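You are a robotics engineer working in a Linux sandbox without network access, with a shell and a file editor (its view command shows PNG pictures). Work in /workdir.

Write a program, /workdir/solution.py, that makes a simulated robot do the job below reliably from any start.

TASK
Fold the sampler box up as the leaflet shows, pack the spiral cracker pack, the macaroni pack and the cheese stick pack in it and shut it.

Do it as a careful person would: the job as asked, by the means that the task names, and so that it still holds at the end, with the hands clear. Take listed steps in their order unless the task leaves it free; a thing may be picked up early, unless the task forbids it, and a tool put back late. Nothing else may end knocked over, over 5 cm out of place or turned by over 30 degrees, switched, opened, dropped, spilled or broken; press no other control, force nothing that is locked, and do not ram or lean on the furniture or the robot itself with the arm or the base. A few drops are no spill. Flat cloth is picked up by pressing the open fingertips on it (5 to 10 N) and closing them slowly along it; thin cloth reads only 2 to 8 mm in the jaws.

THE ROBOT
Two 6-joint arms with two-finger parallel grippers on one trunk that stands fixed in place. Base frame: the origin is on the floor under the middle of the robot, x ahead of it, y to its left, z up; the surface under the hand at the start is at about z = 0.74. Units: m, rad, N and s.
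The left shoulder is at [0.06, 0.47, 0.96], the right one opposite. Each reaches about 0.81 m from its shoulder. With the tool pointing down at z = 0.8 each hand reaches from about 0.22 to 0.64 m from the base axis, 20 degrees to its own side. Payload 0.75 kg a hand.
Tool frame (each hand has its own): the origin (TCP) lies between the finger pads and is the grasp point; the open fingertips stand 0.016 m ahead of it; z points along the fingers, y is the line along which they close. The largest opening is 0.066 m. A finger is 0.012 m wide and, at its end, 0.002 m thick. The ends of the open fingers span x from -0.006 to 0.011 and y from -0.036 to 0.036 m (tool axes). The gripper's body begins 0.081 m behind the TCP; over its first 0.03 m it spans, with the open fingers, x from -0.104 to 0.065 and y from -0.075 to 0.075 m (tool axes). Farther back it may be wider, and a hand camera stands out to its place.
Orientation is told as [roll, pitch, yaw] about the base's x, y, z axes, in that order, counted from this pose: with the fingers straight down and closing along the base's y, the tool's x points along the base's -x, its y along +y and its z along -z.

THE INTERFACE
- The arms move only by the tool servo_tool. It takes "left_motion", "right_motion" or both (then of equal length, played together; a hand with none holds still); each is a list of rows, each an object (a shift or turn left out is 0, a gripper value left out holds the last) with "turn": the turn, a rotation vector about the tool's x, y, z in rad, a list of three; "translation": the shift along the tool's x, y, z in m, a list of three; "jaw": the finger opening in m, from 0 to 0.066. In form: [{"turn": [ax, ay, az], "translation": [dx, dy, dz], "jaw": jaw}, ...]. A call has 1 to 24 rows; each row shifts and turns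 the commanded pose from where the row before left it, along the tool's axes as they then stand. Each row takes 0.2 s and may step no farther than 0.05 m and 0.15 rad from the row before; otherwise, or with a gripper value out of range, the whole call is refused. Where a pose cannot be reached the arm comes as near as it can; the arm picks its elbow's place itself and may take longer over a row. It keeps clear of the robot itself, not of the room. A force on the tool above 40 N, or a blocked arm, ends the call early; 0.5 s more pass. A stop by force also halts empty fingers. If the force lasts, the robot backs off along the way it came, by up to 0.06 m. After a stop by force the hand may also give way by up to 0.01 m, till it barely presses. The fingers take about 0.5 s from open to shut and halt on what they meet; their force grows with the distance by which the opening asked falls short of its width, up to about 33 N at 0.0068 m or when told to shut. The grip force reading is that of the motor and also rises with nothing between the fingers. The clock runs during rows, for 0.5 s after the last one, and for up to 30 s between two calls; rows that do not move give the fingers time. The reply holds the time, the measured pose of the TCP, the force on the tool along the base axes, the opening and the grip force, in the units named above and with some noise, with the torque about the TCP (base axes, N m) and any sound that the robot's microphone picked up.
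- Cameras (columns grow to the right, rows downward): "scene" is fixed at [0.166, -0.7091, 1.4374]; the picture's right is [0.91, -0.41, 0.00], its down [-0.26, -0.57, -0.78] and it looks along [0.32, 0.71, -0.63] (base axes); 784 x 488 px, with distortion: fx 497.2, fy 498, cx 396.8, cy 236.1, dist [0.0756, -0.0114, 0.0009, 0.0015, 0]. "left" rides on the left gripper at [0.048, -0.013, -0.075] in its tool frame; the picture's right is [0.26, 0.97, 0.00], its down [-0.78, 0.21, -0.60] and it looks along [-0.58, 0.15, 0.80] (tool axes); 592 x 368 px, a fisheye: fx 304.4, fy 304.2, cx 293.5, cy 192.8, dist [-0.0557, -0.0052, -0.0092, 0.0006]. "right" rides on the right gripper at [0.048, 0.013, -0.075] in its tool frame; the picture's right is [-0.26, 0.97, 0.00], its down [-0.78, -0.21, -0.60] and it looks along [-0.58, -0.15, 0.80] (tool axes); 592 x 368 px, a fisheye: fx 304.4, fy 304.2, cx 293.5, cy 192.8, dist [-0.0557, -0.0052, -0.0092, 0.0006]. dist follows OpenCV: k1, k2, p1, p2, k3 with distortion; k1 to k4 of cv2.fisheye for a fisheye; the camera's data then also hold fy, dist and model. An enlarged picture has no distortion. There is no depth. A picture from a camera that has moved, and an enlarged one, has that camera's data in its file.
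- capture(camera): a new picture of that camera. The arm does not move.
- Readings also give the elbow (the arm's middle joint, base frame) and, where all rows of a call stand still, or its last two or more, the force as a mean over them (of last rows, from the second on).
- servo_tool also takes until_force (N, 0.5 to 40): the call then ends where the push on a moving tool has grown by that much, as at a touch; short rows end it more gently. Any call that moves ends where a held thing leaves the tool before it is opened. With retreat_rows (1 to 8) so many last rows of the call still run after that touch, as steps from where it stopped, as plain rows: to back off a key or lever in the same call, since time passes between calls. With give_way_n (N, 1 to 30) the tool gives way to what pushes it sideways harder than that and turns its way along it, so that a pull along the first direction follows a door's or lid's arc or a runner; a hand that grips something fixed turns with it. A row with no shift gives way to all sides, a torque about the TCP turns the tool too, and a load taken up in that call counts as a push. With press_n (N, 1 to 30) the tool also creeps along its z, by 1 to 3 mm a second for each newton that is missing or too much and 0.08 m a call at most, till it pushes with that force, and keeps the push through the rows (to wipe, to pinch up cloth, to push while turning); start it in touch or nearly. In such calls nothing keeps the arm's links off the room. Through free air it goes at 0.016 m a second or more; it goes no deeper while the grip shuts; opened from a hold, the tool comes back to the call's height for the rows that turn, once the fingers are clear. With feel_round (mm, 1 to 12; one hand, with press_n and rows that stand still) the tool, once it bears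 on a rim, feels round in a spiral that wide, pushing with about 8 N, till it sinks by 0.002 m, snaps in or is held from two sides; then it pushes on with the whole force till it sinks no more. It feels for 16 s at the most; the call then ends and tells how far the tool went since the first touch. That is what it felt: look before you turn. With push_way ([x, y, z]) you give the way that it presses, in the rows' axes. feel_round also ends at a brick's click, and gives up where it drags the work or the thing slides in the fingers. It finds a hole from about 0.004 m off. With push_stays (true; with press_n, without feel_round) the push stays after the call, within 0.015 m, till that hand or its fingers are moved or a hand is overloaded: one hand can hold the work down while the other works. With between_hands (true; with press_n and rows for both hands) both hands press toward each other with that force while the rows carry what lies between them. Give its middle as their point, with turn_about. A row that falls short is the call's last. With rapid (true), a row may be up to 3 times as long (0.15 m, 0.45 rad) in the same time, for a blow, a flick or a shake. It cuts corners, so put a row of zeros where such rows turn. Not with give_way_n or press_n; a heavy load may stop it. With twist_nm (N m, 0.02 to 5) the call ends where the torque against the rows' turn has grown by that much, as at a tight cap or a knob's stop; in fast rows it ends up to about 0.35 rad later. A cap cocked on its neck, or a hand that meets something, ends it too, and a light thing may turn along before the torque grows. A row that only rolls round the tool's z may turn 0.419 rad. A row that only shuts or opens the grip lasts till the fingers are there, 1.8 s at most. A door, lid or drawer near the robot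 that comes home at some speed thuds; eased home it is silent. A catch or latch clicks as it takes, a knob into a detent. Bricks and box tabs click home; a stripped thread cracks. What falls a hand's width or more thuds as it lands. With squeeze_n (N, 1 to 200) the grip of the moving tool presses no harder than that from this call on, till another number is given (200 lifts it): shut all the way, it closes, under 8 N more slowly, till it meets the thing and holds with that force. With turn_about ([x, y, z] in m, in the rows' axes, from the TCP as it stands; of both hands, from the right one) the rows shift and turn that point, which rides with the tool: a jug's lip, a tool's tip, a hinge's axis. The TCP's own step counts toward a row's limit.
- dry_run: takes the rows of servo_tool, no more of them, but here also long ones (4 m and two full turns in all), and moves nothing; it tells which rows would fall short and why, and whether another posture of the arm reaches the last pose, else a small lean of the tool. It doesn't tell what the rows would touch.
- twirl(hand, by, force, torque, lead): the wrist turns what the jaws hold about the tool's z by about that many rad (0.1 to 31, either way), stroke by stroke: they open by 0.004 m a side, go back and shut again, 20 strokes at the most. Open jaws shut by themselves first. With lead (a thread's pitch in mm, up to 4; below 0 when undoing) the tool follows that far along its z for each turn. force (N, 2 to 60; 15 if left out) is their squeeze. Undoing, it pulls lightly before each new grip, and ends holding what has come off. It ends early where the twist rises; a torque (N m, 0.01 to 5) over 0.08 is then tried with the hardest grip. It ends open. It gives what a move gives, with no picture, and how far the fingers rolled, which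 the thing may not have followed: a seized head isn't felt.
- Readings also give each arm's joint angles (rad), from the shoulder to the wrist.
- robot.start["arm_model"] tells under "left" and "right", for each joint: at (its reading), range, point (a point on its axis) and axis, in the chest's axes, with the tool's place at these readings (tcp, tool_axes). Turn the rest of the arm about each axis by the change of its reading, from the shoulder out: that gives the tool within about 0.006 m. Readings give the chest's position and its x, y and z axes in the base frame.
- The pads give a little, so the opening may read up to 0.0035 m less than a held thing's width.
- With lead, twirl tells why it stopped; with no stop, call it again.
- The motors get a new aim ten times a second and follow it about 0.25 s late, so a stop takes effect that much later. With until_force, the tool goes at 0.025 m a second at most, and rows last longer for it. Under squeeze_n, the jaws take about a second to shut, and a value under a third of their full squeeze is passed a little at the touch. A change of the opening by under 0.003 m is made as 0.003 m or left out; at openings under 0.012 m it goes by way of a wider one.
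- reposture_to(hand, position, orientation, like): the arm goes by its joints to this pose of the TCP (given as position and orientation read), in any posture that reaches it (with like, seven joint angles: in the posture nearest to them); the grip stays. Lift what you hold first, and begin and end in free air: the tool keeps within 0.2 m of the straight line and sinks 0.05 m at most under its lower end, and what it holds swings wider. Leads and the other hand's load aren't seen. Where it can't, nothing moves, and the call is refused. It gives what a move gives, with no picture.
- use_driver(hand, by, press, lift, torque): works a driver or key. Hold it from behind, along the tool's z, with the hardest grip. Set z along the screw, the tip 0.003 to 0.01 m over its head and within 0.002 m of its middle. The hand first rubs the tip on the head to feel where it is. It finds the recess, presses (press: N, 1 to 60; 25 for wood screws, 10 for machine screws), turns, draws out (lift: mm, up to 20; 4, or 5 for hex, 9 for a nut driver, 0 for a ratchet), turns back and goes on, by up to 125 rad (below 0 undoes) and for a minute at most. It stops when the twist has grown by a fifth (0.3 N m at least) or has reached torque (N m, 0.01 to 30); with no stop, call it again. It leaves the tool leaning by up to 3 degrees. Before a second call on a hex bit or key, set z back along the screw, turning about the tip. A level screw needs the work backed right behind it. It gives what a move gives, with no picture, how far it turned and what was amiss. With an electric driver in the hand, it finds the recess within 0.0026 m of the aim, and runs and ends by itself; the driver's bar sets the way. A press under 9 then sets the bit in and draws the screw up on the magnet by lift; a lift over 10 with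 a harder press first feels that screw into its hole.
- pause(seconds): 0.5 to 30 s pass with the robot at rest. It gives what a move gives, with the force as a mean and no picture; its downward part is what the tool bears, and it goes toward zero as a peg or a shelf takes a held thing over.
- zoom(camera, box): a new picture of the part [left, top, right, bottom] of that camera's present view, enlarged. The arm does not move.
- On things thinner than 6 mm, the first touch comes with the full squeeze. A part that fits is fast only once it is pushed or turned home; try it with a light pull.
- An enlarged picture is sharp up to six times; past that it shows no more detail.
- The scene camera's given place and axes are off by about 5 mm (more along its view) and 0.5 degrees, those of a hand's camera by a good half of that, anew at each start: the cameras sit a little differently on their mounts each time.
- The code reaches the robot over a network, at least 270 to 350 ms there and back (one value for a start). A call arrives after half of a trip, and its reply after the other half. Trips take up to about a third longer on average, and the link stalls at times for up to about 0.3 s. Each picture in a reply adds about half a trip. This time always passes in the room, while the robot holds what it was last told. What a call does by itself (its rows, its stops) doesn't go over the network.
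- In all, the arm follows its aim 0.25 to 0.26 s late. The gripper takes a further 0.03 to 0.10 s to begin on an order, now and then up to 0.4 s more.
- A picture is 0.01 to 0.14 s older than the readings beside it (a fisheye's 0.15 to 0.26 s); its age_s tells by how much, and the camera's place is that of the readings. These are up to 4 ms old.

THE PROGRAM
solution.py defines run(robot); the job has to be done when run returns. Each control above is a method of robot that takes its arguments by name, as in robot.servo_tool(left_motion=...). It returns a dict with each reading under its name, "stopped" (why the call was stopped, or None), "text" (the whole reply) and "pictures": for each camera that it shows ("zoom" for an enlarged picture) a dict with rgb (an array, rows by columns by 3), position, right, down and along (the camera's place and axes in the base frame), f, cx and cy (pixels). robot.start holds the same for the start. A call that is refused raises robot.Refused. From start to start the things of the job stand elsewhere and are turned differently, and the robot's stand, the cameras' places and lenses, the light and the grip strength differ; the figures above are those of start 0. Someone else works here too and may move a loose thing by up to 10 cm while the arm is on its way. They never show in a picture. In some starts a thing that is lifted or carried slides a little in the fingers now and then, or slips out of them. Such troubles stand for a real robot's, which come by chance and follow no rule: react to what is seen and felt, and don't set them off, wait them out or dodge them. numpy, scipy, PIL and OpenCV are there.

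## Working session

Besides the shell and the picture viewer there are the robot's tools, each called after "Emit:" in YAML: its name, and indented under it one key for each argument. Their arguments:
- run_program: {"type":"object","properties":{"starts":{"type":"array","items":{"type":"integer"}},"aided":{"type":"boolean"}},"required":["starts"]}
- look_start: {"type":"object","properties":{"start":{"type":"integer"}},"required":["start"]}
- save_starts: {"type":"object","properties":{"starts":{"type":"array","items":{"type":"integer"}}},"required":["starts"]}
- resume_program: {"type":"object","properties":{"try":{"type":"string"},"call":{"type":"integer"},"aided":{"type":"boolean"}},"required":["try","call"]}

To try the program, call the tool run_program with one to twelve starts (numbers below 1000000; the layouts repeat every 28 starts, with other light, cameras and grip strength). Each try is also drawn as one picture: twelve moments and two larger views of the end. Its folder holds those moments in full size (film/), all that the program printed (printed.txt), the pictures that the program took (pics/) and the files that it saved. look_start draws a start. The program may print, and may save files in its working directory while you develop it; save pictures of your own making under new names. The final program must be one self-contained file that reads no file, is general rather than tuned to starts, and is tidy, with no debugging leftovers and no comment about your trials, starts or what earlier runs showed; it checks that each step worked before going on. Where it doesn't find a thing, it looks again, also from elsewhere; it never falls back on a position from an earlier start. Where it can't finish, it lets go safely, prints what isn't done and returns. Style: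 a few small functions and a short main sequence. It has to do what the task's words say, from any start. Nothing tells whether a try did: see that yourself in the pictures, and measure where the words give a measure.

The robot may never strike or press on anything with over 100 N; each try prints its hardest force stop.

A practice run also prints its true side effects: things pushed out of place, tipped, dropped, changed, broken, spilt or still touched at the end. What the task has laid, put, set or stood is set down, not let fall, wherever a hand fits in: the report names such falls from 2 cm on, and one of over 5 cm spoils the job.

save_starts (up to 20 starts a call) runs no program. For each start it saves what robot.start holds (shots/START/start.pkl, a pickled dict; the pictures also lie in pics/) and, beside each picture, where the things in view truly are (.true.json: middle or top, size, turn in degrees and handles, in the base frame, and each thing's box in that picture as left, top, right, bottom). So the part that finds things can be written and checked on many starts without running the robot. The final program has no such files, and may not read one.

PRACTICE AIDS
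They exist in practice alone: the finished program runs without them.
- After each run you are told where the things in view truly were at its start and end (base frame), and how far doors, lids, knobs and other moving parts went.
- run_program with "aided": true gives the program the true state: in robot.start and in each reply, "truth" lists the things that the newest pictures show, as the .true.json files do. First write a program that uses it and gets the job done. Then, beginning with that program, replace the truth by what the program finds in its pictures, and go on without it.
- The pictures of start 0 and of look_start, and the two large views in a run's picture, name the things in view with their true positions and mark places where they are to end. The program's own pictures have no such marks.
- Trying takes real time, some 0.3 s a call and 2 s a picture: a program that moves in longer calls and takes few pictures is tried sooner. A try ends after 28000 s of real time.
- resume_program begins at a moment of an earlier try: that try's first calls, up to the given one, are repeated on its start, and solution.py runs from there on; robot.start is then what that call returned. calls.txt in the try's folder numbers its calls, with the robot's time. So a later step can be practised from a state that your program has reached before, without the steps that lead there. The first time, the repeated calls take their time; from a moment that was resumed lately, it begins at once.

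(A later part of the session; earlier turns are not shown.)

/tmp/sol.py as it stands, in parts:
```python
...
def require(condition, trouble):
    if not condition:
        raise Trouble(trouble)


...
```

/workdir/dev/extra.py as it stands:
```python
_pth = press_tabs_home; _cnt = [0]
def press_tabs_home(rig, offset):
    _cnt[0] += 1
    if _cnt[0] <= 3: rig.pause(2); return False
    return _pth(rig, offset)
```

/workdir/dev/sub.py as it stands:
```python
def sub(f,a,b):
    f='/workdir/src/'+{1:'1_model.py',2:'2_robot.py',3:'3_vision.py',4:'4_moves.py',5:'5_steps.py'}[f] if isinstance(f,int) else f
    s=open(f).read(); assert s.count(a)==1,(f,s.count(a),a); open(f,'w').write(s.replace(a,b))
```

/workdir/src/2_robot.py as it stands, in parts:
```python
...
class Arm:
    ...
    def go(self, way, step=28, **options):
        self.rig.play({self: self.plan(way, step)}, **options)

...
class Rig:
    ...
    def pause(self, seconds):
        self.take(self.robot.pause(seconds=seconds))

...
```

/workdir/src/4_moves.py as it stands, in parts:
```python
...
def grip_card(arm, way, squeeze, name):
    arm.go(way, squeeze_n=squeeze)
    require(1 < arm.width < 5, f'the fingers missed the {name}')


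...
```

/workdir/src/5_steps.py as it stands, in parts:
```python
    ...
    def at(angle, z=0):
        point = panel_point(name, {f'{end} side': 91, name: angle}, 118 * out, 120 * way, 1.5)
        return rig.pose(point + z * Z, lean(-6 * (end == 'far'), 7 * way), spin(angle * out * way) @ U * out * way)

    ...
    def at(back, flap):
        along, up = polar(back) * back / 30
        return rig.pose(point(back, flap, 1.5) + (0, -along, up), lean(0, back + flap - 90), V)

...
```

```bash
cd /workdir && cat src/3_vision.py dev/hooks.py dev/mk.sh dev/g.sh
```

```text
# ---------------------------------------------------------------------------------------------- pictures

CARD = vec(0.27, -0.17)  # the card's chroma less the table's
ERROR_SPREAD = np.repeat([0.06, 0.004, 0.01, 0.003, 0.002, 0.005], [6, 3, 2, 1, 3, 3])


def chroma(rgb):
    """Log red and blue over green, which shading leaves unchanged."""
    rgb = rgb.astype(np.float32) + 1
    return np.log(rgb[..., [0, 2]] / rgb[..., 1:2])


def table_colour(rgb):
    """The table's chroma and brightness, from a picture that shows both table and card."""
    rgb = cv2.blur(rgb, (5, 5))
    rgb = rgb[(rgb[..., 1] > 70) & (rgb.max(2) < 245)]
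    tints = chroma(rgb)
    counts, reds, blues = np.histogram2d(*tints.T, bins=100, range=[[-0.4, 0.6], [-0.8, 0.2]])
    counts = cv2.GaussianBlur(counts, (0, 0), 1.5)
    pairs = counts[:-27, 17:] * np.sqrt(counts[27:, :-17])
    i, j = np.unravel_index(pairs.argmax(), pairs.shape)
    distance = norm(tints - vec(reds[i], blues[j + 17]) - 0.005, axis=1)
    return np.median(np.c_[tints, rgb[:, 1]][distance < max(0.04, distance.min() + 0.01)], 0)


def sample(image, pixels):
    flat = pixels.reshape(-1, 2).astype(np.float32)
    rows = np.resize(flat, (len(flat) // 1000 + 1, 1000, 2))
    return cv2.remap(image, rows, None, cv2.INTER_LINEAR).ravel()[:len(flat)].reshape(pixels.shape[:-1])


class View:
    """A new picture from an arm's camera or, with no arm, from the scene camera."""

    def __init__(self, rig, arm=None):
        name = arm.name if arm else 'scene'
        self.lens = rig.robot.capture(camera=name)['pictures'][name]
        self.arm, self.rgb = arm, self.lens['rgb']
        self.given = rigid(self.lens['position'], np.transpose([self.lens[k] for k in ('right', 'down', 'along')]))
        if arm:
            self.q, self.mount = arm.q, inv(arm.reading) @ self.given
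        self.pose = self.camera(arm.errors if arm else np.zeros(6))
        self.paint(rig.colours[name] if name in rig.colours else table_colour(self.rgb))

    def camera(self, errors):
        if self.arm is None:
            return nudge(self.given, errors)
        return self.arm.forward(self.q, errors)[0] @ nudge(self.mount, errors[12:])

    def paint(self, colour):
        """Work out where the picture shows card, table and other lit things."""
        smooth, green = cv2.blur(self.rgb, (3, 3)), self.rgb[..., 1].astype(np.float32)
        tint, share = chroma(smooth) - colour[:2], CARD / (CARD @ CARD)
        along, across = tint @ share, np.abs(tint @ unit(vec(-CARD[1], CARD[0])))
        self.colour, self.tint, self.bright = colour, tint, smooth[..., 1] / colour[2]
        self.card = ((np.abs(along - 1.15) < 0.5) & (across < 0.1) & (self.bright > 0.25)).astype(np.float32)
        self.table = ((np.abs(along) < 0.3) & (across < 0.08) & (self.bright > 0.35)).astype(np.float32)
        self.green = cv2.GaussianBlur(green, (0, 0), 0.7)
        self.brown = cv2.GaussianBlur(((chroma(self.rgb) - colour[:2]) @ share * green).astype(np.float32), (0, 0), 0.7)

    def project(self, points, pose=None):
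        pose, k = self.pose if pose is None else pose, self.lens['dist']
        x, y, z = np.moveaxis(apply(inv(pose), points), -1, 0)
        r = np.hypot(x, y) + 1e-12
        if self.lens['model'] == 'fisheye':
            angle = np.minimum(np.arctan2(r, z), 1.4)
            scale = angle * np.polyval([k[3], k[2], k[1], k[0], 1], angle ** 2) / r
            x, y = x * scale, y * scale
        else:
            x, y = x / np.maximum(z, r / 2), y / np.maximum(z, r / 2)
            r2 = x * x + y * y
            scale = np.polyval([k[4], k[1], k[0], 1], r2)
            x, y = (x * scale + 2 * k[2] * x * y + k[3] * (r2 + 2 * x * x),
                    y * scale + 2 * k[3] * x * y + k[2] * (r2 + 2 * y * y))
        return np.stack([self.lens['f'] * x + self.lens['cx'], self.lens['fy'] * y + self.lens['cy']], -1)

    def at(self, image, points):
        return sample(image, self.project(points))

    def shadow(self, place, angles, names):
        """Where the picture would show these panels."""
        mask = np.zeros(self.green.shape, np.uint8)
        for name in names:
            for face in (0, 3):
                pixels = self.project(apply(panel_pose(place, angles, name), RIMS[name][0] + face * Z))
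                cv2.fillPoly(mask, [np.round(pixels * 16).astype(np.int32)], 1, shift=4)
        return mask.astype(np.float32)

    def contour(self, place, angles, names):
        """Those points of these panels' rims that have no card behind them, with their tangents and panels."""
        behind, points, tangents, owners = self.shadow(place, angles, PANELS), [], [], []
        for name in names:
            T, (flat, normals, clear) = panel_pose(place, angles, name), RIMS[name]
            face = 3 * (apply(inv(T), self.pose[:3, 3])[2] > 1.5)
            P, N = apply(T, flat + face * Z), normals @ T[:3, :3].T * 1000
            along = np.cross(T[:3, 2] * 1000, N)
            pixels, outward, _ = self.edge_frames(P, along, N)
            size = self.lens['f'] * 0.001 / norm(P - self.pose[:3, 3], axis=1)[:, None]
            free = sum(sample(behind, pixels + outward * (2 + size * d)) for d in (3, 6)) == 0
            keep = clear & free & ((pixels > 12) & (pixels + 12 < self.green.shape[::-1])).all(1)
            points += list(P[keep])
            tangents += list(np.c_[along, N][keep])
            owners += [name] * keep.sum()
        return np.reshape(points, (-1, 3)), np.reshape(tangents, (-1, 6)), np.array(owners)

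    def edge_frames(self, points, tangents, normals):
        """Edge points in the picture, with unit vectors across (outward) and along the edge."""
        pixels = self.project(points)
        along = self.project(points + tangents * 1e-3) - pixels
        along /= norm(along, axis=1)[:, None] + 1e-9
        across = along[:, ::-1] * (1, -1)
        outward = self.project(points + normals * 1e-3) - pixels
        return pixels, across * np.sign((across * outward).sum(1))[:, None], along

    def edges(self, points, directions, reach):
        """Where card ends near each point: the pixels, their outward normals, and which were found."""
        pixels, outward, along = self.edge_frames(points, directions[:, :3], directions[:, 3:])
        offsets = np.arange(-reach - 8, reach + 8.1, 0.5)
        lines = pixels[:, None] + outward[:, None] * offsets[:, None]
        brown = sum(sample(self.brown, lines + along[:, None] * k) for k in (-1, 0, 1)) / 3
        green = sample(self.green, lines)
        share, i = brown / np.maximum(green, 30), np.arange(16, len(offsets) - 16)
        card = (np.abs(share[:, i - 6] - 1.05) < 0.4) & (np.abs(share[:, i - 12] - 1.05) < 0.4) & (green[:, i - 8] > 35)
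        table = (share[:, i + 12] < 0.45) & (np.maximum(green[:, i + 12], green[:, i + 16]) > 0.62 * green[:, i - 8])
        drop = brown[:, i - 2] - brown[:, i + 2]
        score = drop * (card & table) * (1 - 0.3 * np.abs(offsets[i]) / reach)
        n, best = np.arange(len(points)), np.clip(score.argmax(1), 1, len(i) - 2)
        before, peak, after = (drop[n, best + k] for k in (-1, 0, 1))
        offset = offsets[i][best] + 0.5 * np.clip((before - after) / (2 * (before - 2 * peak + after) - 1e-6), -1, 1)
        return pixels + outward * offset[:, None], outward, score[n, best] > 0.2 * green[n, i[best] - 8] + 1


def jacobian(function, x, step=1e-5):
    value = function(x)
    return value, np.column_stack([(function(x + e * step) - value) / step for e in np.eye(len(x))])


def robust_fit(misses, prior, reach):
    """Least squares with outliers: the parameters, the data's information on them, and the misses that are left."""
    x = np.zeros(len(prior))
    for turn in range(5):
        miss, J = jacobian(misses, x)
        scale = max(0.4, reach / 5 * 0.7 ** turn)
        weight = 1 / (scale + miss ** 2 / scale) ** 2
        information = J.T @ (J * weight[:, None])
        x = x - np.linalg.solve(information + np.diag(prior ** -2), J.T @ (weight * miss) + x / prior ** 2)
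    return x, information, misses(x)


def best_run(scores):
    """The sum, start and end of the stretch of scores that has the greatest sum."""
    total = np.r_[0, np.cumsum(scores)]
    end = np.argmax(total - np.minimum.accumulate(total))
    start = np.argmin(total[:end + 1])
    return total[end] - total[start], start, end - 1


def measure_table(rig, views):
    """Find the table's near edge and its ends, and the foot of the leaflet that stands on it."""
    xs, ys = np.arange(0.1, 0.95, 0.002), np.arange(-0.8, 0.8, 0.004)
    cells = grid(xs, ys, [TABLE])[:, :, 0]
    table = sum(view.at(view.table, cells) for view in views)
    near = np.convolve(np.minimum(table.sum(1), 40) - 20, np.ones(220), 'valid').argmax()
    top = np.minimum(1, table + sum(view.at(view.card, cells) for view in views))
    _, right, left = best_run(top[near:near + 220].mean(0) - 0.3)
    rig.edge, rig.ends = xs[near], (ys[right], ys[left])
    _, right, left, foot = max(best_run(top[i - 4] - top[i + 4] - 0.4) + (i,) for i in range(near + 150, near + 200))
    rig.leaflet = xs[foot], ys[right], ys[left]


def rough_place(rig, views):
    """The place at which the box best covers the card that the views show."""
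    size, reach = 0.004, 100
    cells = grid(np.arange(-0.1, 0.95, size), np.arange(-0.8, 0.8, size), [TABLE + 0.003])[:, :, 0]
    votes = sum(view.at(view.card - view.table, cells) for view in views)
    eye = views[0].pose[:3, 3]
    best = []
    for yaw in radians(np.arange(-54, 46, 3)):
        place = vec(*(eye if rig.place is None else rig.place)[:2], yaw)
        shape = np.full((2 * reach + 1, 2 * reach + 1), -1, np.float32)
        for name in PANELS:
            rays = apply(panel_pose(place, rig.angles, name), RIMS[name][0]) - eye
            outline = (eye + rays * (TABLE - eye[2]) / rays[:, 2:])[:, :2] - place[:2]
            cv2.fillPoly(shape, [np.round((outline[:, ::-1] / size + reach) * 16).astype(np.int32)], 1, shift=4)
        match = cv2.filter2D(votes, -1, shape, borderType=cv2.BORDER_CONSTANT)
        best.append((match.max(), *cells.reshape(-1, 3)[match.argmax(), :2], yaw))
    return vec(*max(best)[1:])


def fit_camera(rig, view, reaches, spread=(0.02, 0.1)):
    """The camera's pose in the flat blank's frame, as its outline gives it, and that pose's weight; or None."""
    for reach in reaches:
        points, directions, _ = view.contour(rig.place, rig.angles, PANELS)
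        if len(points) < 25:
            return None
        pixels, outward, found = view.edges(points, directions, reach)
        if found.sum() < 25:
            return None
        misses = lambda x: ((view.project(points, nudge(view.pose, x)) - pixels) * outward).sum(1)[found]
        step, information, left = robust_fit(misses, np.repeat(spread, 3), reach)
        view.pose = nudge(view.pose, step)
    if (np.abs(left) < 0.8).sum() < max(25, 0.6 * len(left)):
        return None
    R = np.kron(np.eye(2), rig.box[:3, :3])
    scatter = inv(information / 3 + np.diag(np.repeat(spread, 3) ** -2) / 100) + np.diag(np.repeat([2e-4, 1e-3], 3) ** 2)
    return inv(rig.box) @ view.pose, R.T @ inv(scatter) @ R


def adjust(rig, fits):
    """Find the arms' errors and the blank's place that best explain the fitted camera poses; return the misfits."""
    slots = {rig.left: np.arange(18), rig.right: np.arange(18, 36), None: np.arange(36, 42)}
    prior = np.diag(np.r_[ERROR_SPREAD, ERROR_SPREAD, [0.007] * 6, [1e3] * 3] ** -2)
    x, misfits = np.r_[rig.left.errors, rig.right.errors, np.zeros(6), rig.place], {}
    for turn in range(6):
        H, gradient = prior.copy(), prior @ x
        for view, (pose, weight) in fits.items():
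            used = np.r_[slots[view.arm], 42:45]
            miss, J = jacobian(lambda y: gap(inv(lying(y[-3:])) @ view.camera(y[:-3]), pose), x[used], 1e-6)
            misfits[view] = miss @ weight @ miss
            weight = weight / (1 + misfits[view] / (20 * 10 ** max(0, 3 - turn)))
            H[np.ix_(used, used)] += J.T @ weight @ J
            gradient[used] += J.T @ weight @ miss
        x = x - np.linalg.solve(H, gradient)
    rig.left.errors, rig.right.errors, rig.place = x[:18], x[18:36], x[42:]
    for view in fits:
        view.pose = view.camera(x[slots[view.arm]])
    return misfits


def search_angles(rig, views):
    """Turn each disturbed crease to the angle at which the box best covers the card that the views show."""
    for name in [name for name in PANELS if name in rig.disturbed] * 2:
        moving = [panel for panel in PANELS if name in chain(panel)]
        still = set(PANELS) - set(moving)
        votes = [(view.card - view.table) * (1 - view.shadow(rig.place, rig.angles, still)) for view in views]

        def score(angle):
            shadows = [view.shadow(rig.place, {**rig.angles, name: angle}, moving) for view in views]
            return sum(map(np.vdot, votes, shadows)) - 2 * abs(angle - rig.angles[name])

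        rig.angles[name] = max(np.arange(-48 if 'ear' in name else -3, 115, 3), key=score)


def fit_box(rig, views, loose=()):
    """Fit the box's place and the loose creases to its outline.  True if the views tell them well enough."""
    creases = list(PANELS)[1:]
    names = [name for name in PANELS if not rig.disturbed.intersection(chain(name)).difference(loose)]
    prior = np.r_[0.01, 0.01, 0.05, [6 if name in loose else 1.5 for name in creases]]
    place, angles = rig.place, dict(rig.angles)
    for reach in (16, 8, 4, 3):
        edges = []
        for view in views:
            points, directions, owners = view.contour(place, angles, names)
            if len(points):
                pixels, outward, found = view.edges(points, directions, reach)
                motions = point_motions(place, angles, points[found], owners[found])
                edges.append((view, points[found], motions, pixels[found], outward[found]))
        if sum(len(edge[1]) for edge in edges) < 30:
            return False

        def misses(x):
            return np.concatenate([((view.project(points + motions @ x) - pixels) * outward).sum(1)
                                   for view, points, motions, pixels, outward in edges])

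        step, information, left = robust_fit(misses, prior, reach)
        place = place + step[:3]
        angles.update({name: angles[name] + turn for name, turn in zip(creases, step[3:]) if name in loose})
    doubt = np.sqrt(np.diag(inv(information / 4 + np.diag(prior ** -2))))
    if (np.abs(left) < 1.2).sum() < max(30, 0.6 * len(left)) or (doubt[:3] > (0.0012, 0.0012, 0.008)).any():
        return False
    rig.place, rig.angles = place, angles
    rig.disturbed -= {name for name, spread in zip(creases, doubt[3:]) if name in loose and spread < 2.5}
    return True


def point_motions(place, angles, points, owners):
    """How points on the panels move with the box's x, y and yaw and with each crease's angle."""
    motions = [np.tile(U, (len(points), 1)), np.tile(V, (len(points), 1)), np.cross(Z, points - lying(place)[:3, 3])]
    for name, (_, point, axis, _) in list(PANELS.items())[1:]:
        T = panel_pose(place, angles, name)
        turned = np.cross(T[:3, :3] @ vec(*axis, 0) * 1000, points - apply(T, vec(*point, 1.5))) * radians(1)
        motions.append(turned * np.array([name in chain(owner) for owner in owners])[:, None])
    return np.stack(motions, -1)


def fit_pack(rig, view, name):
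    return None




# ================================================================ DEV HOOKS (not part of the final program)
import sys as _sys, pickle as _pickle, time as _time, os as _os
np.set_printoptions(precision=3, suppress=True, linewidth=200)
D = dict(n=0, truth={}, seen={}, gauge=None, time=0, views=[], t0=_time.time(), step='')
def log(*a, f='log.txt'):
    with open(f, 'a') as o: print(*a, file=o)
    if f == 'log.txt': log(*a, f='moves.txt')
def _name(n):
    return n.replace('sampler box ', '').replace('left ', 'far ').replace('right ', 'near ').replace('lid wing', 'wing').replace('lid flap', 'flap')
SHORT = {'far side':'F','near side':'N','far front ear':'Ff','near front ear':'Nf','far back ear':'Fb','near back ear':'Nb','front wall':'front','wall top':'top','inner wall':'inner','back wall':'back','lid':'lid','far wing':'Fw','near wing':'Nw','flap':'flap'}
class Proxy:
    def __init__(s, robot): s.robot, s.start, s.Refused = robot, robot.start, robot.Refused; s.note(robot.start)
    def note(s, r):
        D['time'] = r.get('time_s', D['time']); D['now'] = set(); D['text'] = r.get('text', '')
        for t in r.get('truth') or []: n = _name(t['name']); D['truth'][n] = t; D['seen'][n] = D['n']; D['now'].add(n)
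    def __getattr__(s, k):
        def call(**kw):
            r = getattr(s.robot, k)(**kw); D['n'] += 1; s.note(r); return r
        return call
def t_angles(): return {n: D['truth'][n]['now'] for n in SHORT if n in D['now']}
def t_place(raw=False):
    t = {n: D['truth'][n] for n in D['now']}
    if 'sampler box' not in t: return None
    b = t['sampler box']; c = vec(*b['centre'][:2]); y = radians((b['yaw'] + 360) % 360 - 180); ys = []
    for k in ('lid', 'front wall', 'inner wall', 'back wall', 'flap', 'wall top'):
        if k in t: d = vec(*t[k]['centre'][:2]) - c; d *= np.sign(d @ vec(-np.sin(y), np.cos(y))); ys.append((np.arctan2(-d[0], d[1]), d @ d))
    ys.append((y, 0.06 ** 2)); y = np.average([a for a, _ in ys], weights=[w for _, w in ys])
    if raw or D['gauge'] is None: return vec(*c, y)
    T = D['gauge'] @ lying((*c, y)); return vec(*T[:2, 3], np.arctan2(T[1, 0], T[0, 0]))
def t_pack(name):
    if name not in D['now']: return None
    t = D['truth'][name]; return D['gauge'] @ lying((*t['centre'][:2], radians(t['yaw'])), t['foot_top_z'][0] - TABLE)
def s_angles(a): return ' '.join(f'{SHORT[n]}={a[n]:.0f}' for n in SHORT if n in a and abs(a[n]) >= 1)
def s_place(p): return '-' if p is None else f'({p[0]*1000:.0f},{p[1]*1000:.0f},{np.degrees(p[2]):.1f})'
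def caller(n=2, skip=('go', 'play', 'persist', 'run', '_play', '_fit_box', '_fit_pack', '_init', '__init__', '<dictcomp>', '<listcomp>', 'require', 'plan')):
    f = _sys._getframe(1); names = []
    while f and len(names) < n:
        if f.f_code.co_name not in skip: names.append(f.f_code.co_name + (':%d' % f.f_lineno if not names else ''))
        f = f.f_back
    return '<'.join(names)
def s_arm(arm):
    if arm.rig.place is None: return ''
    B = inv(arm.rig.box); p = (B @ arm.tip())[:3, 3] * 1000; e = p - (B @ arm.tip(arm.aim))[:3, 3] * 1000
    return f"{arm.name[0]}[{p[0]:.0f} {p[1]:.0f} {p[2]:.0f}] e[{e[0]:.0f} {e[1]:.0f} {e[2]:.0f}] F[{' '.join('%.0f' % f for f in B[:3, :3] @ arm.force)}] w{arm.width:.1f} g{arm.grip:.0f}"
play_, fit_box_, fit_pack_, init_, search_, pause_ = Rig.play, fit_box, fit_pack, View.__init__, search_angles, Rig.pause
def _play(rig, plans, **kw):
    try: play_(rig, plans, **kw)
    finally:
        heard = D['text'].split('heard')[1][:30].replace('\n', ' ') if 'heard' in D['text'] else ''
        log(D['n'], caller(), *map(s_arm, plans), '|', s_angles(t_angles()), s_place(t_place()), heard, f='moves.txt')
        if 'left the tool' in D['text'] or 'thud' in heard: log('  !', D['n'], caller(), D['text'][:120].replace('\n', ' '), heard)
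def _init(view, rig, arm=None):
    init_(view, rig, arm); view.n = D['n']
    D['views'].append(dict(n=D['n'], step=D['step'], who=caller(3), arm=arm and arm.name, lens={k: v for k, v in view.lens.items() if k != 'rgb'}, q=arm and view.q, mount=arm and view.mount, pose=view.pose, colour=view.colour,
        place=rig.place, angles=dict(rig.angles), disturbed=set(rig.disturbed), packs=dict(rig.packs), truth={n: D['truth'][n] for n in D['now']}, t_place=t_place(), gauge=D['gauge'],
        qs=[a.q for a in rig.arms], widths=[a.width for a in rig.arms], room=(rig.edge, rig.ends, rig.leaflet)))
def _fit_box(rig, views, loose=()):
    before = rig.place; ok = fit_box_(rig, views, loose); tp, ta = t_place(), t_angles()
    err = None if tp is None else (rig.place - tp) * (1000, 1000, 57.3)
    text = ' '.join(f"{SHORT[n]}={rig.angles[n]:.0f}{'?' if n in rig.disturbed else ''}/{'%.0f' % ta[n] if n in ta else '-'}" for n in SHORT if n in loose)
    log('  fit', D['n'], caller(2), 'ok' if ok else 'FAIL', s_place(rig.place), 'err', None if err is None else np.round(err, 1), text, f='log.txt' if loose or not ok or err is not None and np.abs(err * (1, 1, 3)).max() > 2.5 else 'moves.txt')
    if CONF.get('aid_box'):
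        if tp is not None and (not ok or np.abs(err * (1, 1, 3)).max() > 3): rig.place = tp
        for n in ta:
            if n in loose: rig.angles[n] = ta[n]
        for n in loose:
            if n not in ta and n in rig.disturbed: rig.angles[n] = D['expected'].get(n, rig.angles[n])
        rig.disturbed -= set(loose); return True
    return ok
def _search(rig, views):
    D['expected'] = dict(rig.angles); search_(rig, views)
def _fit_pack(rig, view, name):
    got, true = fit_pack_(rig, view, name), t_pack(name)
    if true is not None and got is not None:
        e = gap(got, true); log('  pack', D['n'], name[:6], caller(1), 'err', np.round(e[:3] * 1000, 1), round((np.degrees(e[5]) + 90) % 180 - 90, 1), f='moves.txt')
    if true is not None and rig.place is not None and norm(true[:2, 3] - rig.place[:2]) < 0.12:
        T = inv(rig.box) @ true; log('  in box', name[:6], np.round(T[:3, 3] * 1000), round(np.degrees(np.arctan2(T[1, 0], T[0, 0]))), 'tilt', D['truth'][name].get('tilt'), 'seen' if got is not None else 'UNSEEN', f='moves.txt')
    return true if CONF.get('aid_pack') else got
Rig.play, fit_box, fit_pack, View.__init__, search_angles = _play, _fit_box, _fit_pack, _init, _search
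def _save(rig, number):
    state = dict(rig={k: v for k, v in rig.__dict__.items() if k not in ('robot', 'left', 'right', 'arms')}, arms=[{k: v for k, v in a.__dict__.items() if k != 'rig'} for a in rig.arms],
                 D={k: D[k] for k in ('n', 'gauge')}, number=number)
    _pickle.dump(state, open(f'step{number:02d}.pkl', 'wb')); _pickle.dump(D['views'], open('views.pkl', 'wb'))
def _load(robot, path):
    state = _pickle.load(open(path, 'rb')); rig = Rig.__new__(Rig); rig.__dict__.update(state['rig']); rig.robot = robot; rig.arms = []
    for d in state['arms']: a = Arm.__new__(Arm); a.__dict__.update(d); a.rig = rig; rig.arms.append(a)
    rig.__dict__.setdefault('clicks', 0)
    for a in rig.arms:
        if a.limits.shape != (2, 6): a.limits = (a.limits + (0.05, -0.05)).T; a.limits[0, 2] = 0.3
    rig.left, rig.right = rig.arms; D.update(state['D']); return rig, state['number']
def _traced(step):
    def traced(rig, *a):
        try: return step(rig, *a)
        except Trouble as e:
            import traceback; tb = traceback.extract_tb(_sys.exc_info()[2])
            log('  TROUBLE', D['n'], e, '<'.join(f'{f.name}:{f.lineno}' for f in tb[::-1] if f.name not in ('require', 'play', '_play', 'go', 'traced'))[:90], '|', s_angles(t_angles()))
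            if CONF.get('stop'): raise SystemError
            raise
        finally:
            if step.__name__ == 'survey' and t_place(True) is not None and rig.place is not None:
                D['gauge'] = None; tp = t_place(True); D['gauge'] = rig.box @ inv(lying(tp))
                log('  gauge', np.round((rig.place - tp) * (1000, 1000, 57.3), 1), 'edge', np.round(rig.edge, 3), np.round(rig.ends, 2), np.round(rig.leaflet, 3))
    return traced
for _k, (_what, _step, *_a) in enumerate(STEPS):
    STEPS[_k] = (_what, _traced(_step), *_a)
survey = STEPS[0][1]
def run(robot):
    robot = Proxy(robot); first = 0
    if CONF.get('resume'): rig, first = _load(robot, CONF['resume'])
    else: rig = Rig(robot)
    try:
        for number, (what, step, *arguments) in list(enumerate(STEPS))[first:CONF.get('until')]:
            _save(rig, number); D['step'] = what
            log(f"{number} {what} @{D['n']} t={D['time']:.0f} real={_time.time() - D['t0']:.0f}", s_angles(t_angles()), s_place(t_place()))
            persist(rig, step, *arguments)
        _save(rig, number + 1)
        if not CONF.get('until'): withdraw(rig); print('done')
        log(f"END @{D['n']} t={D['time']:.0f} real={_time.time() - D['t0']:.0f}", s_angles(t_angles()), s_place(t_place()))
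    except (Trouble, robot.Refused, SystemError) as e:
        log('STOPPED', D['n'], e); print('stopped', e)
    finally: _pickle.dump(D['views'], open('views.pkl', 'wb'))
#!/bin/bash
# dev/mk.sh 'aid_box=1,aid_pack=1' [run-prefix step]  -> solution.py with hooks
cd /workdir; r=""
if [ -n "$2" ]; then p=$(ls -d /workdir/runs/$2* | head -1)/step$(printf %02d $3).pkl; r=",resume='$p'"; python3 -c "import pickle;print('$p','call',pickle.load(open('$p','rb'))['D']['n'])"; fi
{ cat src/[0-9]_*.py; echo; echo "CONF = dict($1$r)"; cat dev/hooks.py; cat dev/extra.py 2>/dev/null; } > solution.py; python3 -c "import ast;ast.parse(open('/workdir/solution.py').read())"
#!/bin/bash
# dev/g.sh run-prefix [file] [regex] [width] [lines]
for d in /workdir/runs/$1*; do echo "== $d"; grep -E "${3:-.}" $d/${2:-log}.txt | sed -E 's/ (front=(89|90)|inner=(8[7-9]|9[0-2])|top=(8[89]|9[0-2])|[FN][fb]?=(89|9[0-4])) / /g;s/ (front=(89|90)|inner=(8[7-9]|9[0-2])|top=(8[89]|9[0-2])|[FN][fb]?=(89|9[0-4])) / /g;s/  +/ /g;s/\[ /[/g;s/ the / /g' | cut -c1-${4:-200} | tail -${5:-70}; done
```

```bash
cd /workdir && grep -n "def back_wall" -A60 dev/steps_054.py | head -120; awk -F' ' '$1>=410 && $1<=430' runs/060_start0/moves.txt | cut -c1-260 | head -40
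```

```text
1:def back_wall(rig,h='right'):
2-    c=Crease(rig,h,(0,-285.6),(0,-1),V_,42.9,lv=0); crease(c); stand_up(c)
3-    at=lambda b,f,z=1.5,out=0:app(panel_T('flap',dict(back=b,flap=f)),A(0,-328.5+16,z))+out*A(0,-np.cos(rad(b)),np.sin(rad(b)))
4-    rig.go(**{h:[(pose(rig.box,at(0,90,0),-Z_,V_,-w/1000),w/1000) for w in(55,44,33,22,11,3,0,0,0)]},kw=dict(squeeze_n=15)); note(rig,h,'grip')
5-    P=lambda b,f:pose(rig.box,at(b,f,out=b/30),lean(0,b+f-90),V_)
6-    rig.go(**{h:[P(b,90-b) for b in np.linspace(0,90,18)]}); note(rig,h,'back wall')
7-    rig.go(**{h:[P(b,100-b*10/9) for b in np.linspace(90,0,18)]}); note(rig,h,'flap')
8-    rig.take(rig.robot.pause(seconds=6))
9-    rig.go(**{h:[P(0,f) for f in(90,80,70)]+[(P(0,70),0.03)]*3+[nudge(P(0,70),A(0,-0.015,0.06,0,0,0))]}); note(rig,h,'off')
10-def wings(rig,h='right'):
11-    lift_off(rig,'left',up=0.09); hold(rig,'left',(0,-126),20,jaw=0.044)
12-    for sg in(1,-1):
13-        c=Crease(rig,h,(82*sg,-232),(sg,0),U_,43.3,lv=0.1); crease(c,(24,27)); stand_up(c); P=lambda t:c.outer(c.edge(t,13),-4,66)
14-        rig.go(**{h:[(P(t),0.066,c.force(t+90,np.interp(t,[105,175],[3,9]))) for t in(*np.linspace(105,175,7),175,175,175)]}); note(rig,h,f'top {c.angle():.0f}')
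15-        rig.go(**{h:[P(t) for t in np.linspace(170,95,4)]+[c.outer(c.edge(80),0,66),c.outer(c.edge(80)+A(0,30),0,66)]}); note(rig,h,'back'); follow_truth(rig)
16-    lift_off(rig,'left',up=0.09); hold(rig,'left',(0,-10),20,jaw=0.066)
17-def back_up(rig,h='right'):
18-    def P(b,z=0): return pose(rig.box,app(panel_T('near_wing',dict(back=b,near_wing=91)),A(-112,-205,1.5))+Z_*z,lean(0,-25+b*0.56),U_)
19-    rig.travel(floor=0.80,jaw=0.036,**{h:P(2,50)}); rig.go(**{h:P(2)}); note(rig,h,'astride')
20-    rig.go(**{h:[(P(2),0.0)]*4},kw=dict(squeeze_n=8)); note(rig,h,'grip')
21-    rig.go(**{h:[P(b) for b in np.linspace(2,72,13)]}); note(rig,h,'up')
22-    rig.take(rig.robot.pause(seconds=5))
23-    rig.go(**{h:[P(b) for b in np.linspace(72,36,6)]+[(P(36),0.024)]*3+[nudge(P(36),A(0,0.03,0.05,0,0,0))]}); note(rig,h,'off')
24-def shut(rig,h='right'):
25-    def P(b,l,out=0): return pose(rig.box,app(panel_T('lid',dict(back=b,lid=l)),A(0,-252,-3-out)),lean(0,-55+l*0.17),U_)
26-    L=lambda v,z,ln:pose(rig.box,(0,v,z),lean(0,ln),-U_)
27-    press(rig,16,0.044,left=L(77,55,35)); note(rig,'left','hold'); back_up(rig)
28-    T=P(15,0); rig.go(**{h:nudge(rig[h].goal(),A(0,0,0.04,0,0,0))}); rig.travel(floor=0.91,jaw=0.0,**{h:nudge(T,A(0,-0.11,0.16,0,0,0))}); rig.go(**{h:[T@T_([0,0,-0.08]),T]}); note(rig,h,'behind')
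29-    rig.go(**{h:[P(b,0) for b in np.linspace(15,90,12)]+[P(90,l) for l in np.linspace(0,50,8)]}); note(rig,h,'lid 50')
30-    T=rig['left'].tip(); rig.go(left=[T,L(80,62,35),L(108,64,18)]); rig.go(**{h:[P(90,l) for l in np.linspace(50,72,5)]}); rig.settle('left',h); note(rig,h,'lid 72'); rig.save('lid72'); tuck(rig)
31-def tuck(rig,h='right'):
32-    def P(b,l,out=0): return pose(rig.box,app(panel_T('lid',dict(back=b,lid=l)),A(0,-252,-3-out)),lean(0,-55+l*0.17),U_)
33-    L=lambda v,z,ln:pose(rig.box,(0,v,z),lean(0,ln),-U_)
34-    F=rig.box[:3,:3]@A(0,-2.5,0)
35-    rig.go(left=[(L(v,65,18),None,F) for v in(*np.linspace(100,66,8),66,66)],right=[P(90,l) for l in(*np.linspace(71,63,8),63,63)]); note(rig,'left','horn')
36-    rig.go(left=[(L(v,z,ln),None,F) for v,z,ln in zip(np.linspace(66,68,6),np.linspace(65,60,6),np.linspace(18,26,6))],right=[P(90,l) for l in np.linspace(65,74,6)]); note(rig,'left','lid 74')
37-    rig.go(left=[(L(v,60,ln),None,F) for v,ln in zip(np.linspace(68,74,4),np.linspace(26,32,4))],right=[P(90,l) for l in np.linspace(76,82,4)]); note(rig,'left','lid 82')
38-    rig.go(left=[L(85,62,32),L(115,100,32)]); note(rig,h,'alone')
39-    T=P(90,90,-1); rig.go(**{h:[P(90,85),T]+[(T,None,4)]*3}); note(rig,h,'press'); rig.take(rig.robot.pause(seconds=8)); note(rig,h,'held')
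40-    lift_off(rig,h,up=0.12); note(rig,h,'off'); rig.take(rig.robot.pause(seconds=10)); note(rig,h,'later'); rig.zoom_at(app(rig.box,A(0,-0.02,0.06)),0.3)
41-def grasps(rig,h,src,dst,side):
42-    """hand poses in the pack's frame, best first, that the arm reaches at both ends"""
43-    a=rig[h]
44-    for su,sv in sorted(((su,sv) for su in side for sv in(0,10,-10,20,-20,30,-30)),key=lambda t:3*abs(t[0])+abs(t[1])):
45-        for k in(1,-1):
46-            G=T_(A(0,0,0.012),frame(lean(su,sv),k*U_))
47-            for turn in(0,np.pi):
48-                D=dst@T_(np.zeros(3),yawR(turn)); qs=[rig.posture(a,nudge(T@G,A(0,0,z,0,0,0))) for T in(src,D) for z in(0,0.08)]
49-                if all(e<1e-3 and q[2]>0.5 and q[4]>0.3 and abs(q[5])<2.85 and abs(q[3])<1.5 and rig.clearance(a,q,0.73)>0.012 for q,e in qs): yield G,D
50-def packs_log(rig): log('   ',{k[:4]:(t['centre'],t['yaw'],t['size']) for k,t in rig.truth().items() if 'pack' in k})
51-def pack_in(rig,h,src,side):
52-    G,D=next(grasps(rig,h,src,rig.box@T_(A(36*side,-12,3)/1000),(0,))); up=lambda T,z:nudge(T@G,A(0,0,z,0,0,0))
53-    rig.travel(floor=0.78,jaw=0.066,**{h:up(src,0.07)}); rig.go(**{h:up(src,0.028)}); rig.settle(h); rig.go(**{h:up(src,0)})
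54-    rig.go(**{h:[(up(src,0),0.0)]*6},kw=dict(squeeze_n=15)); note(rig,h,'grip')
55-    rig.go(**{h:up(src,0.075)}); rig.travel(floor=0.815,**{h:up(D,0.07)}); rig.go(**{h:up(D,0.035)}); rig.settle(h); note(rig,h,'over')
56-    z=0.001 if side else 0.006; w=rig[h].width+0.005; way=[(up(D,z),w)]*3
57-    rig.go(**{h:[up(D,0.015),up(D,z),up(D,z)]}); note(rig,h,'down')
58-    if side:
59-        y=(D@G)[:3,1]; k=np.sign(y@rig.box[:3,0]); P=lambda u,z,ln,w:(pose(rig.box,(u*side,-12,z),lean(-ln*side,0),U_*k,-side*k*w/1000),w/1000)
60-        way+=[P(14,20,12,44),P(14,21,25,46),P(34,21,25,46),P(34,21,25,46),P(28,30,25,46),P(20,85,15,46)]
61-    else: way+=[up(D,0.025),up(D,0.08)]
410 settle:385<pinch r[0 -307 10] e[0 0 1] F[-4 -1 1] w58.7 g0 | F=90 N=90 Nf=90 Fb=92 Nb=92 front=90 top=93 inner=86 (389,37,2.8) 
411 bear:890<pinch r[1 -307 2] e[1 0 -0] F[-1 -1 30] w59.0 g0 | F=90 N=90 Nf=90 Fb=92 Nb=92 front=90 top=93 inner=86 (389,37,2.8) 
412 pinch:1011<break_in r[1 -304 2] e[1 -1 -0] F[-6 -4 30] w51.7 g10 | F=90 N=90 Nf=90 Fb=92 Nb=92 front=90 top=93 inner=86 (389,37,2.8) 
413 pinch:1012<break_in r[1 -300 14] e[1 -0 1] F[-5 -3 29] w49.5 g10 | F=90 N=90 Nf=90 Fb=92 Nb=92 front=90 top=93 inner=86 flap=33 (389,37,2.8) 
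414 pinch:1015<break_in r[2 -303 34] e[1 1 -1] F[3 3 -2] w66.0 g0 | F=90 N=90 Nf=90 Fb=92 Nb=92 front=90 top=93 inner=86 flap=11 (389,37,2.8) 
416 pinch:1008<break_in r[1 -307 10] e[1 0 0] F[1 2 2] w59.0 g0 | F=90 N=90 Nf=90 Fb=92 Nb=92 front=90 top=93 inner=86 flap=11 (389,37,2.8) 
417 settle:385<pinch r[-0 -308 8] e[-0 -0 -1] F[2 1 0] w59.0 g0 | F=90 N=90 Nf=90 Fb=92 Nb=92 front=90 top=93 inner=86 flap=11 (389,37,2.8) 
418 bear:890<pinch r[-1 -308 1] e[-1 -1 -1] F[-2 -2 28] w59.0 g0 | F=90 N=90 Nf=90 Fb=92 Nb=92 front=90 top=93 inner=86 flap=11 (389,37,2.8) 
419 pinch:1011<break_in r[-1 -304 2] e[-1 -1 -0] F[-6 -5 30] w50.4 g10 | F=90 N=90 Nf=90 Fb=92 Nb=92 front=90 top=93 inner=86 flap=12 (389,37,2.8) 
420 pinch:1012<break_in r[-1 -297 16] e[-1 0 1] F[-7 -4 30] w46.4 g8 | F=90 N=90 Nf=90 Fb=92 Nb=92 front=90 top=93 inner=86 flap=52 (389,37,2.7) 
421 pinch:1015<break_in r[-1 -303 37] e[0 -2 -1] F[5 3 -3] w65.6 g0 | F=90 N=90 Nf=90 Fb=92 Nb=92 front=90 top=93 inner=86 flap=22 (389,37,2.8) 
423 stand_up:1041<fold_back_and_flap r[1 -302 10] e[1 -1 1] F[2 0 0] w65.6 g0 | F=90 N=90 Nf=90 Fb=92 Nb=92 front=90 top=93 inner=86 flap=22 (389,37,2.8) 
424 settle:385<stand_up r[1 -302 9] e[1 -1 -0] F[1 2 2] w65.6 g0 | F=90 N=90 Nf=90 Fb=92 Nb=92 front=90 top=93 inner=86 flap=22 (389,37,2.8) 
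425 stand_up:1043<fold_back_and_flap r[1 -258 29] e[1 -4 1] F[-5 -7 2] w66.0 g1 | F=90 N=90 Nf=90 Fb=92 Nb=92 front=90 top=93 inner=86 flap=86 (389,37,2.8) 
426 grip_card:916<take_as_handle r[1 -290 28] e[1 -3 -1] F[5 2 -2] w24.4 g0 | F=90 N=90 Nf=90 Fb=92 Nb=92 front=90 top=93 inner=86 flap=68 (389,37,2.7) 
427 withdraw:1433<<module> r[1 -288 28] e[-0 2 0] F[3 3 0] w2.0 g33 | F=90 N=90 Nf=90 Fb=92 Nb=92 front=90 top=93 inner=86 flap=88 (389,37,2.8) 
428 withdraw:1434<<module> r[1 -285 69] e[-0 5 1] F[0 4 -5] w2.4 g16 | F=90 N=90 Nf=90 Fb=92 Nb=92 front=90 top=93 inner=86 back=8 lid=6 flap=73 (390,37,2.7) 
429 lift:878<park r[1 -278 95] e[0 7 0] F[1 4 -6] w2.4 g17 | F=90 N=90 Nf=90 Fb=92 Nb=92 front=90 top=93 inner=86 back=13 lid=8 flap=64 (389,37,2.7) 
```

```bash
cd /workdir && rm -f dev/extra.py && cat dev/sub.py && python3 - <<'E'
import sys; sys.path.insert(0,'dev')
from sub import sub
sub(4,'''def grip_card(arm, way, squeeze, name):
    arm.go(way, squeeze_n=squeeze)
    require(1 < arm.width < 5, f'the fingers missed the {name}')
''','''def close_on(arm, way, squeeze, name, widths=(1, 5)):
    """Shut the jaws along a way, wait till they have stopped, and see that they hold something that wide."""
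    arm.go(way, squeeze_n=squeeze)
    for _ in range(3):
        if arm.grip < 2 or arm.width > widths[1]:
            arm.rig.pause(0.6)
    require(widths[0] < arm.width < widths[1], f'the fingers missed the {name}')
''')
sub(4,"grip_card(self.arm,","close_on(self.arm,")
sub(5,"grip_card(arm, [(at(start), 0)] * 4, 20, name)","close_on(arm, [(at(start), 0)] * 4, 20, name)")
sub(5,"grip_card(arm, [(at(start), 0)] * 4, 8, 'near wing')","close_on(arm, [(at(start), 0)] * 4, 8, 'near wing')")
sub(5,'''    arm.go([(seen @ grip, 0)] * 6, squeeze_n=15)
    require(25 < arm.width < 42, f'the fingers missed the {name}')
''','''    close_on(arm, [(seen @ grip, 0)] * 6, 15, name, (25, 42))
''')
sub(5,"locked = arm.width < 14 and","locked = 7 < arm.width < 14 and")
sub(5,"min(66, arm.width + 20) if arm.grip > 2 else None)] * 3)","min(66, arm.width + 20) if arm.holds is None else None)] * 4)")
E
dev/mk.sh 'aid_box=1,aid_pack=1' 056_start0 9
```

```text
def sub(f,a,b):
    f='/workdir/src/'+{1:'1_model.py',2:'2_robot.py',3:'3_vision.py',4:'4_moves.py',5:'5_steps.py'}[f] if isinstance(f,int) else f
    s=open(f).read(); assert s.count(a)==1,(f,s.count(a),a); open(f,'w').write(s.replace(a,b))
/workdir/runs/056_start0/step09.pkl call 285
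```

Emit:
resume_program:
  try: "runs/056_start0"
  call: 285
  aided: true

```text
start 0: the program ran to its end; ended at 1282 s after 286 calls; force stops 0; side effects: none; picture: runs/061_start0/film.png
truly, at the start (base frame, m): sampler box middle [0.502, 0.015, 0.741], turned 178.0 degrees; spiral cracker pack middle [0.637, 0.355, 0.754], turned -7.0 degrees; sampler box inside top [0.502, 0.014, 0.743], turned 178.0 degrees; macaroni pack middle [0.499, 0.334, 0.754], turned 33.0 degrees; cheese stick pack middle [0.508, -0.405, 0.754], turned -83.0 degrees; sampler box right back ear middle [0.387, -0.088, 0.741], turned to 0.0 degrees (shut 90.0, open 0.0); sampler box right lid wing middle [0.395, -0.194, 0.741], turned to 0.0 degrees (shut 90.0, open 0.0); sampler box right side middle [0.39, 0.018, 0.741], turned to 0.0 degrees (shut 90.0, open 0.0); sampler box inner wall middle [0.506, 0.18, 0.741], turned to -0.0 degrees (shut 90.0, open 0.0); sampler box right front ear middle [0.393, 0.126, 0.741], turned to -0.0 degrees (shut 90.0, open 0.0); sampler box wall top middle [0.506, 0.152, 0.741], turned to -0.0 degrees (shut 90.0, open 0.0); sampler box back wall middle [0.499, -0.092, 0.741], turned to -0.0 degrees (shut 90.0, open 0.0); sampler box front wall middle [0.505, 0.123, 0.741], turned to -0.0 degrees (shut 90.0, open 0.0); sampler box lid middle [0.496, -0.194, 0.741], turned to 0.0 degrees (shut 90.0, open 0.0); sampler box lid flap middle [0.494, -0.291, 0.741], turned to 0.0 degrees (shut 90.0, open 0.0); sampler box leaflet middle [0.689, -0.097, 0.89], turned -91.0 degrees
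truly, at the end (base frame, m): sampler box inside top [0.406, 0.022, 0.743], turned -179.0 degrees; sampler box wall top middle [0.405, 0.102, 0.793], turned to 89.8 degrees (shut 90.0, open 0.0); sampler box front wall middle [0.404, 0.105, 0.767], turned to 89.5 degrees (shut 90.0, open 0.0); sampler box inner wall middle [0.405, 0.098, 0.767], turned to 89.4 degrees (shut 90.0, open 0.0)
truly, parts that move: sampler box right back ear turns from 90 (shut) to 0 (open) degrees: 0 at the start, 0 to 97.1 on the way, 89.9 at the end; sampler box right lid wing turns from 90 (shut) to 0 (open) degrees: 0 at the start, 0 to 172 on the way, 89.8 at the end; sampler box right side turns from 90 (shut) to 0 (open) degrees: 0 at the start, 0 to 91.9 on the way, 91.4 at the end; sampler box inner wall turns from 90 (shut) to 0 (open) degrees: -0 at the start, -0 to 132.6 on the way, 89.4 at the end; sampler box right front ear turns from 90 (shut) to 0 (open) degrees: -0 at the start, -0 to 94.1 on the way, 89.6 at the end; sampler box wall top turns from 90 (shut) to 0 (open) degrees: -0 at the start, -0 to 91.3 on the way, 89.8 at the end; sampler box back wall turns from 90 (shut) to 0 (open) degrees: -0 at the start, -1.6 to 90.6 on the way, 87.7 at the end; sampler box front wall turns from 90 (shut) to 0 (open) degrees: -0 at the start, -0 to 90.7 on the way, 89.5 at the end
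done
```

```bash
cd /workdir; dev/g.sh 061 log . 220
```

```text
== /workdir/runs/061_start0
9 roll inner wall over @285 t=665 real=0 Fb=93 front=49 inner=31 (393,36,0.1)
 fit 311 inspect:781<check ok (393,37,1.0) err [-0.4 0.3 0. ] front=89/90
10 fold back wall and flap @311 t=720 real=48 Fb=93 inner=88 (394,37,1.0)
 fit 325 locate:789<break_in FAIL (395,36,0.9) err [1.3 -0.7 -0.3] 
 fit 331 locate:789<break_in FAIL (394,37,1.1) err [0. 0. 0.] 
 fit 341 inspect:774<check FAIL (394,37,1.1) err [0. 0. -0.] 
 fit 341 inspect:781<check ok (394,36,1.2) err [0.3 -1. 0.1] back=4/3 flap=55/58
11 fold far wing in @341 t=785 real=110 Fb=93 inner=88 back=3 lid=-1 flap=58 (394,37,1.1)
 fit 353 inspect:774<drag FAIL (387,34,0.0) err [-6.8 -0.8 -0.5] 
 fit 357 locate:789<drag FAIL (394,35,0.5) err [0. 0. 0.1] 
 fit 363 inspect:774<drag FAIL (387,34,0.0) err [-4.8 0.2 0.4] 
 fit 371 locate:789<stand_up FAIL (392,34,-0.4) err [0. 0. -0.] 
 fit 377 locate:789<break_in FAIL (392,34,-0.3) err [0. 0. -0.1] 
 fit 385 locate:789<break_in FAIL (392,34,-0.2) err [0. 0. 0.] 
 fit 394 locate:789<break_in FAIL (392,34,-0.2) err [-1. 1. 0.3] 
 fit 401 inspect:774<check FAIL (393,33,-0.6) err [0. 0. 0.2] 
 fit 401 inspect:781<check ok (395,32,-1.0) err [2.7 -0.5 -0.3] back=-0/-0 Fw=90/93
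12 fold near wing in @401 t=910 real=211 Fb=96 Nb=96 Fw=93 flap=57 (393,33,-0.8)
 fit 428 locate:789<break_in FAIL (407,34,-0.4) err [-1.3 -1.4 0.1] 
 fit 435 locate:789<break_in FAIL (409,36,-0.4) err [0. 0. 0.] 
 fit 442 inspect:774<check ok (405,39,0.4) err [-3.4 3.5 0.7] 
 fit 442 inspect:781<check ok (408,34,0.1) err [-1. -1.6 0.5] back=1/-0 Nw=90/93
13 put spiral cracker pack in @442 t=994 real=284 Fb=95 Nb=97 Fw=93 Nw=93 flap=57 (409,36,-0.4)
 fit 467 inspect:774<put_in FAIL (408,34,0.1) err [-1. -1.6 0.4] 
14 put macaroni pack in @469 t=1050 real=328 Nf=90 top=91 Nw=93 (409,36,-0.2)
 fit 488 inspect:774<put_in FAIL (409,36,-0.3) err [0. 0. 0.] 
15 put cheese stick pack in @490 t=1088 real=356 Nf=90 top=91 Nw=93 (409,36,-0.2)
 fit 512 inspect:774<put_in FAIL (409,36,-0.3) err [0. 0. 0.] 
16 raise lid @515 t=1137 real=388 Fb=93 inner=88 Nw=93 (409,36,-0.3)
 fit 528 inspect:774<check FAIL (409,36,-0.3) err [0. 0. -0.] 
 fit 528 inspect:781<check ok (411,36,-1.2) err [1.7 -0.1 -0.9] back=18/15
 TROUBLE 528 back wall stands at 15 degrees check:798<raise_lid:1392 | Fb=93 inner=89 back=15 Nw=88 flap=57
 fit 534 inspect:774<<module> FAIL (411,36,-1.2) err [1.7 -0.1 -1.1] 
 fit 546 inspect:774<check FAIL (409,36,-0.2) err [-1. 1. -0.2] 
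 fit 546 inspect:781<check ok (410,34,0.1) err [-0.1 -0.8 0.1] back=19/17
17 shut lid @546 t=1220 real=467 Fb=93 inner=89 back=17 Nw=89 flap=57 (410,35,0.0)
 fit 568 inspect:774<check FAIL (410,34,0.1) err [-1. 13.2 -0. ] 
 fit 568 inspect:781<check FAIL (411,21,0.1) err [0. 0. 0.] back=87?/- lid=93?/95 flap=87?/85
END @571 t=1282 real=520 top=90 flap=85 (411,21,0.1)
```

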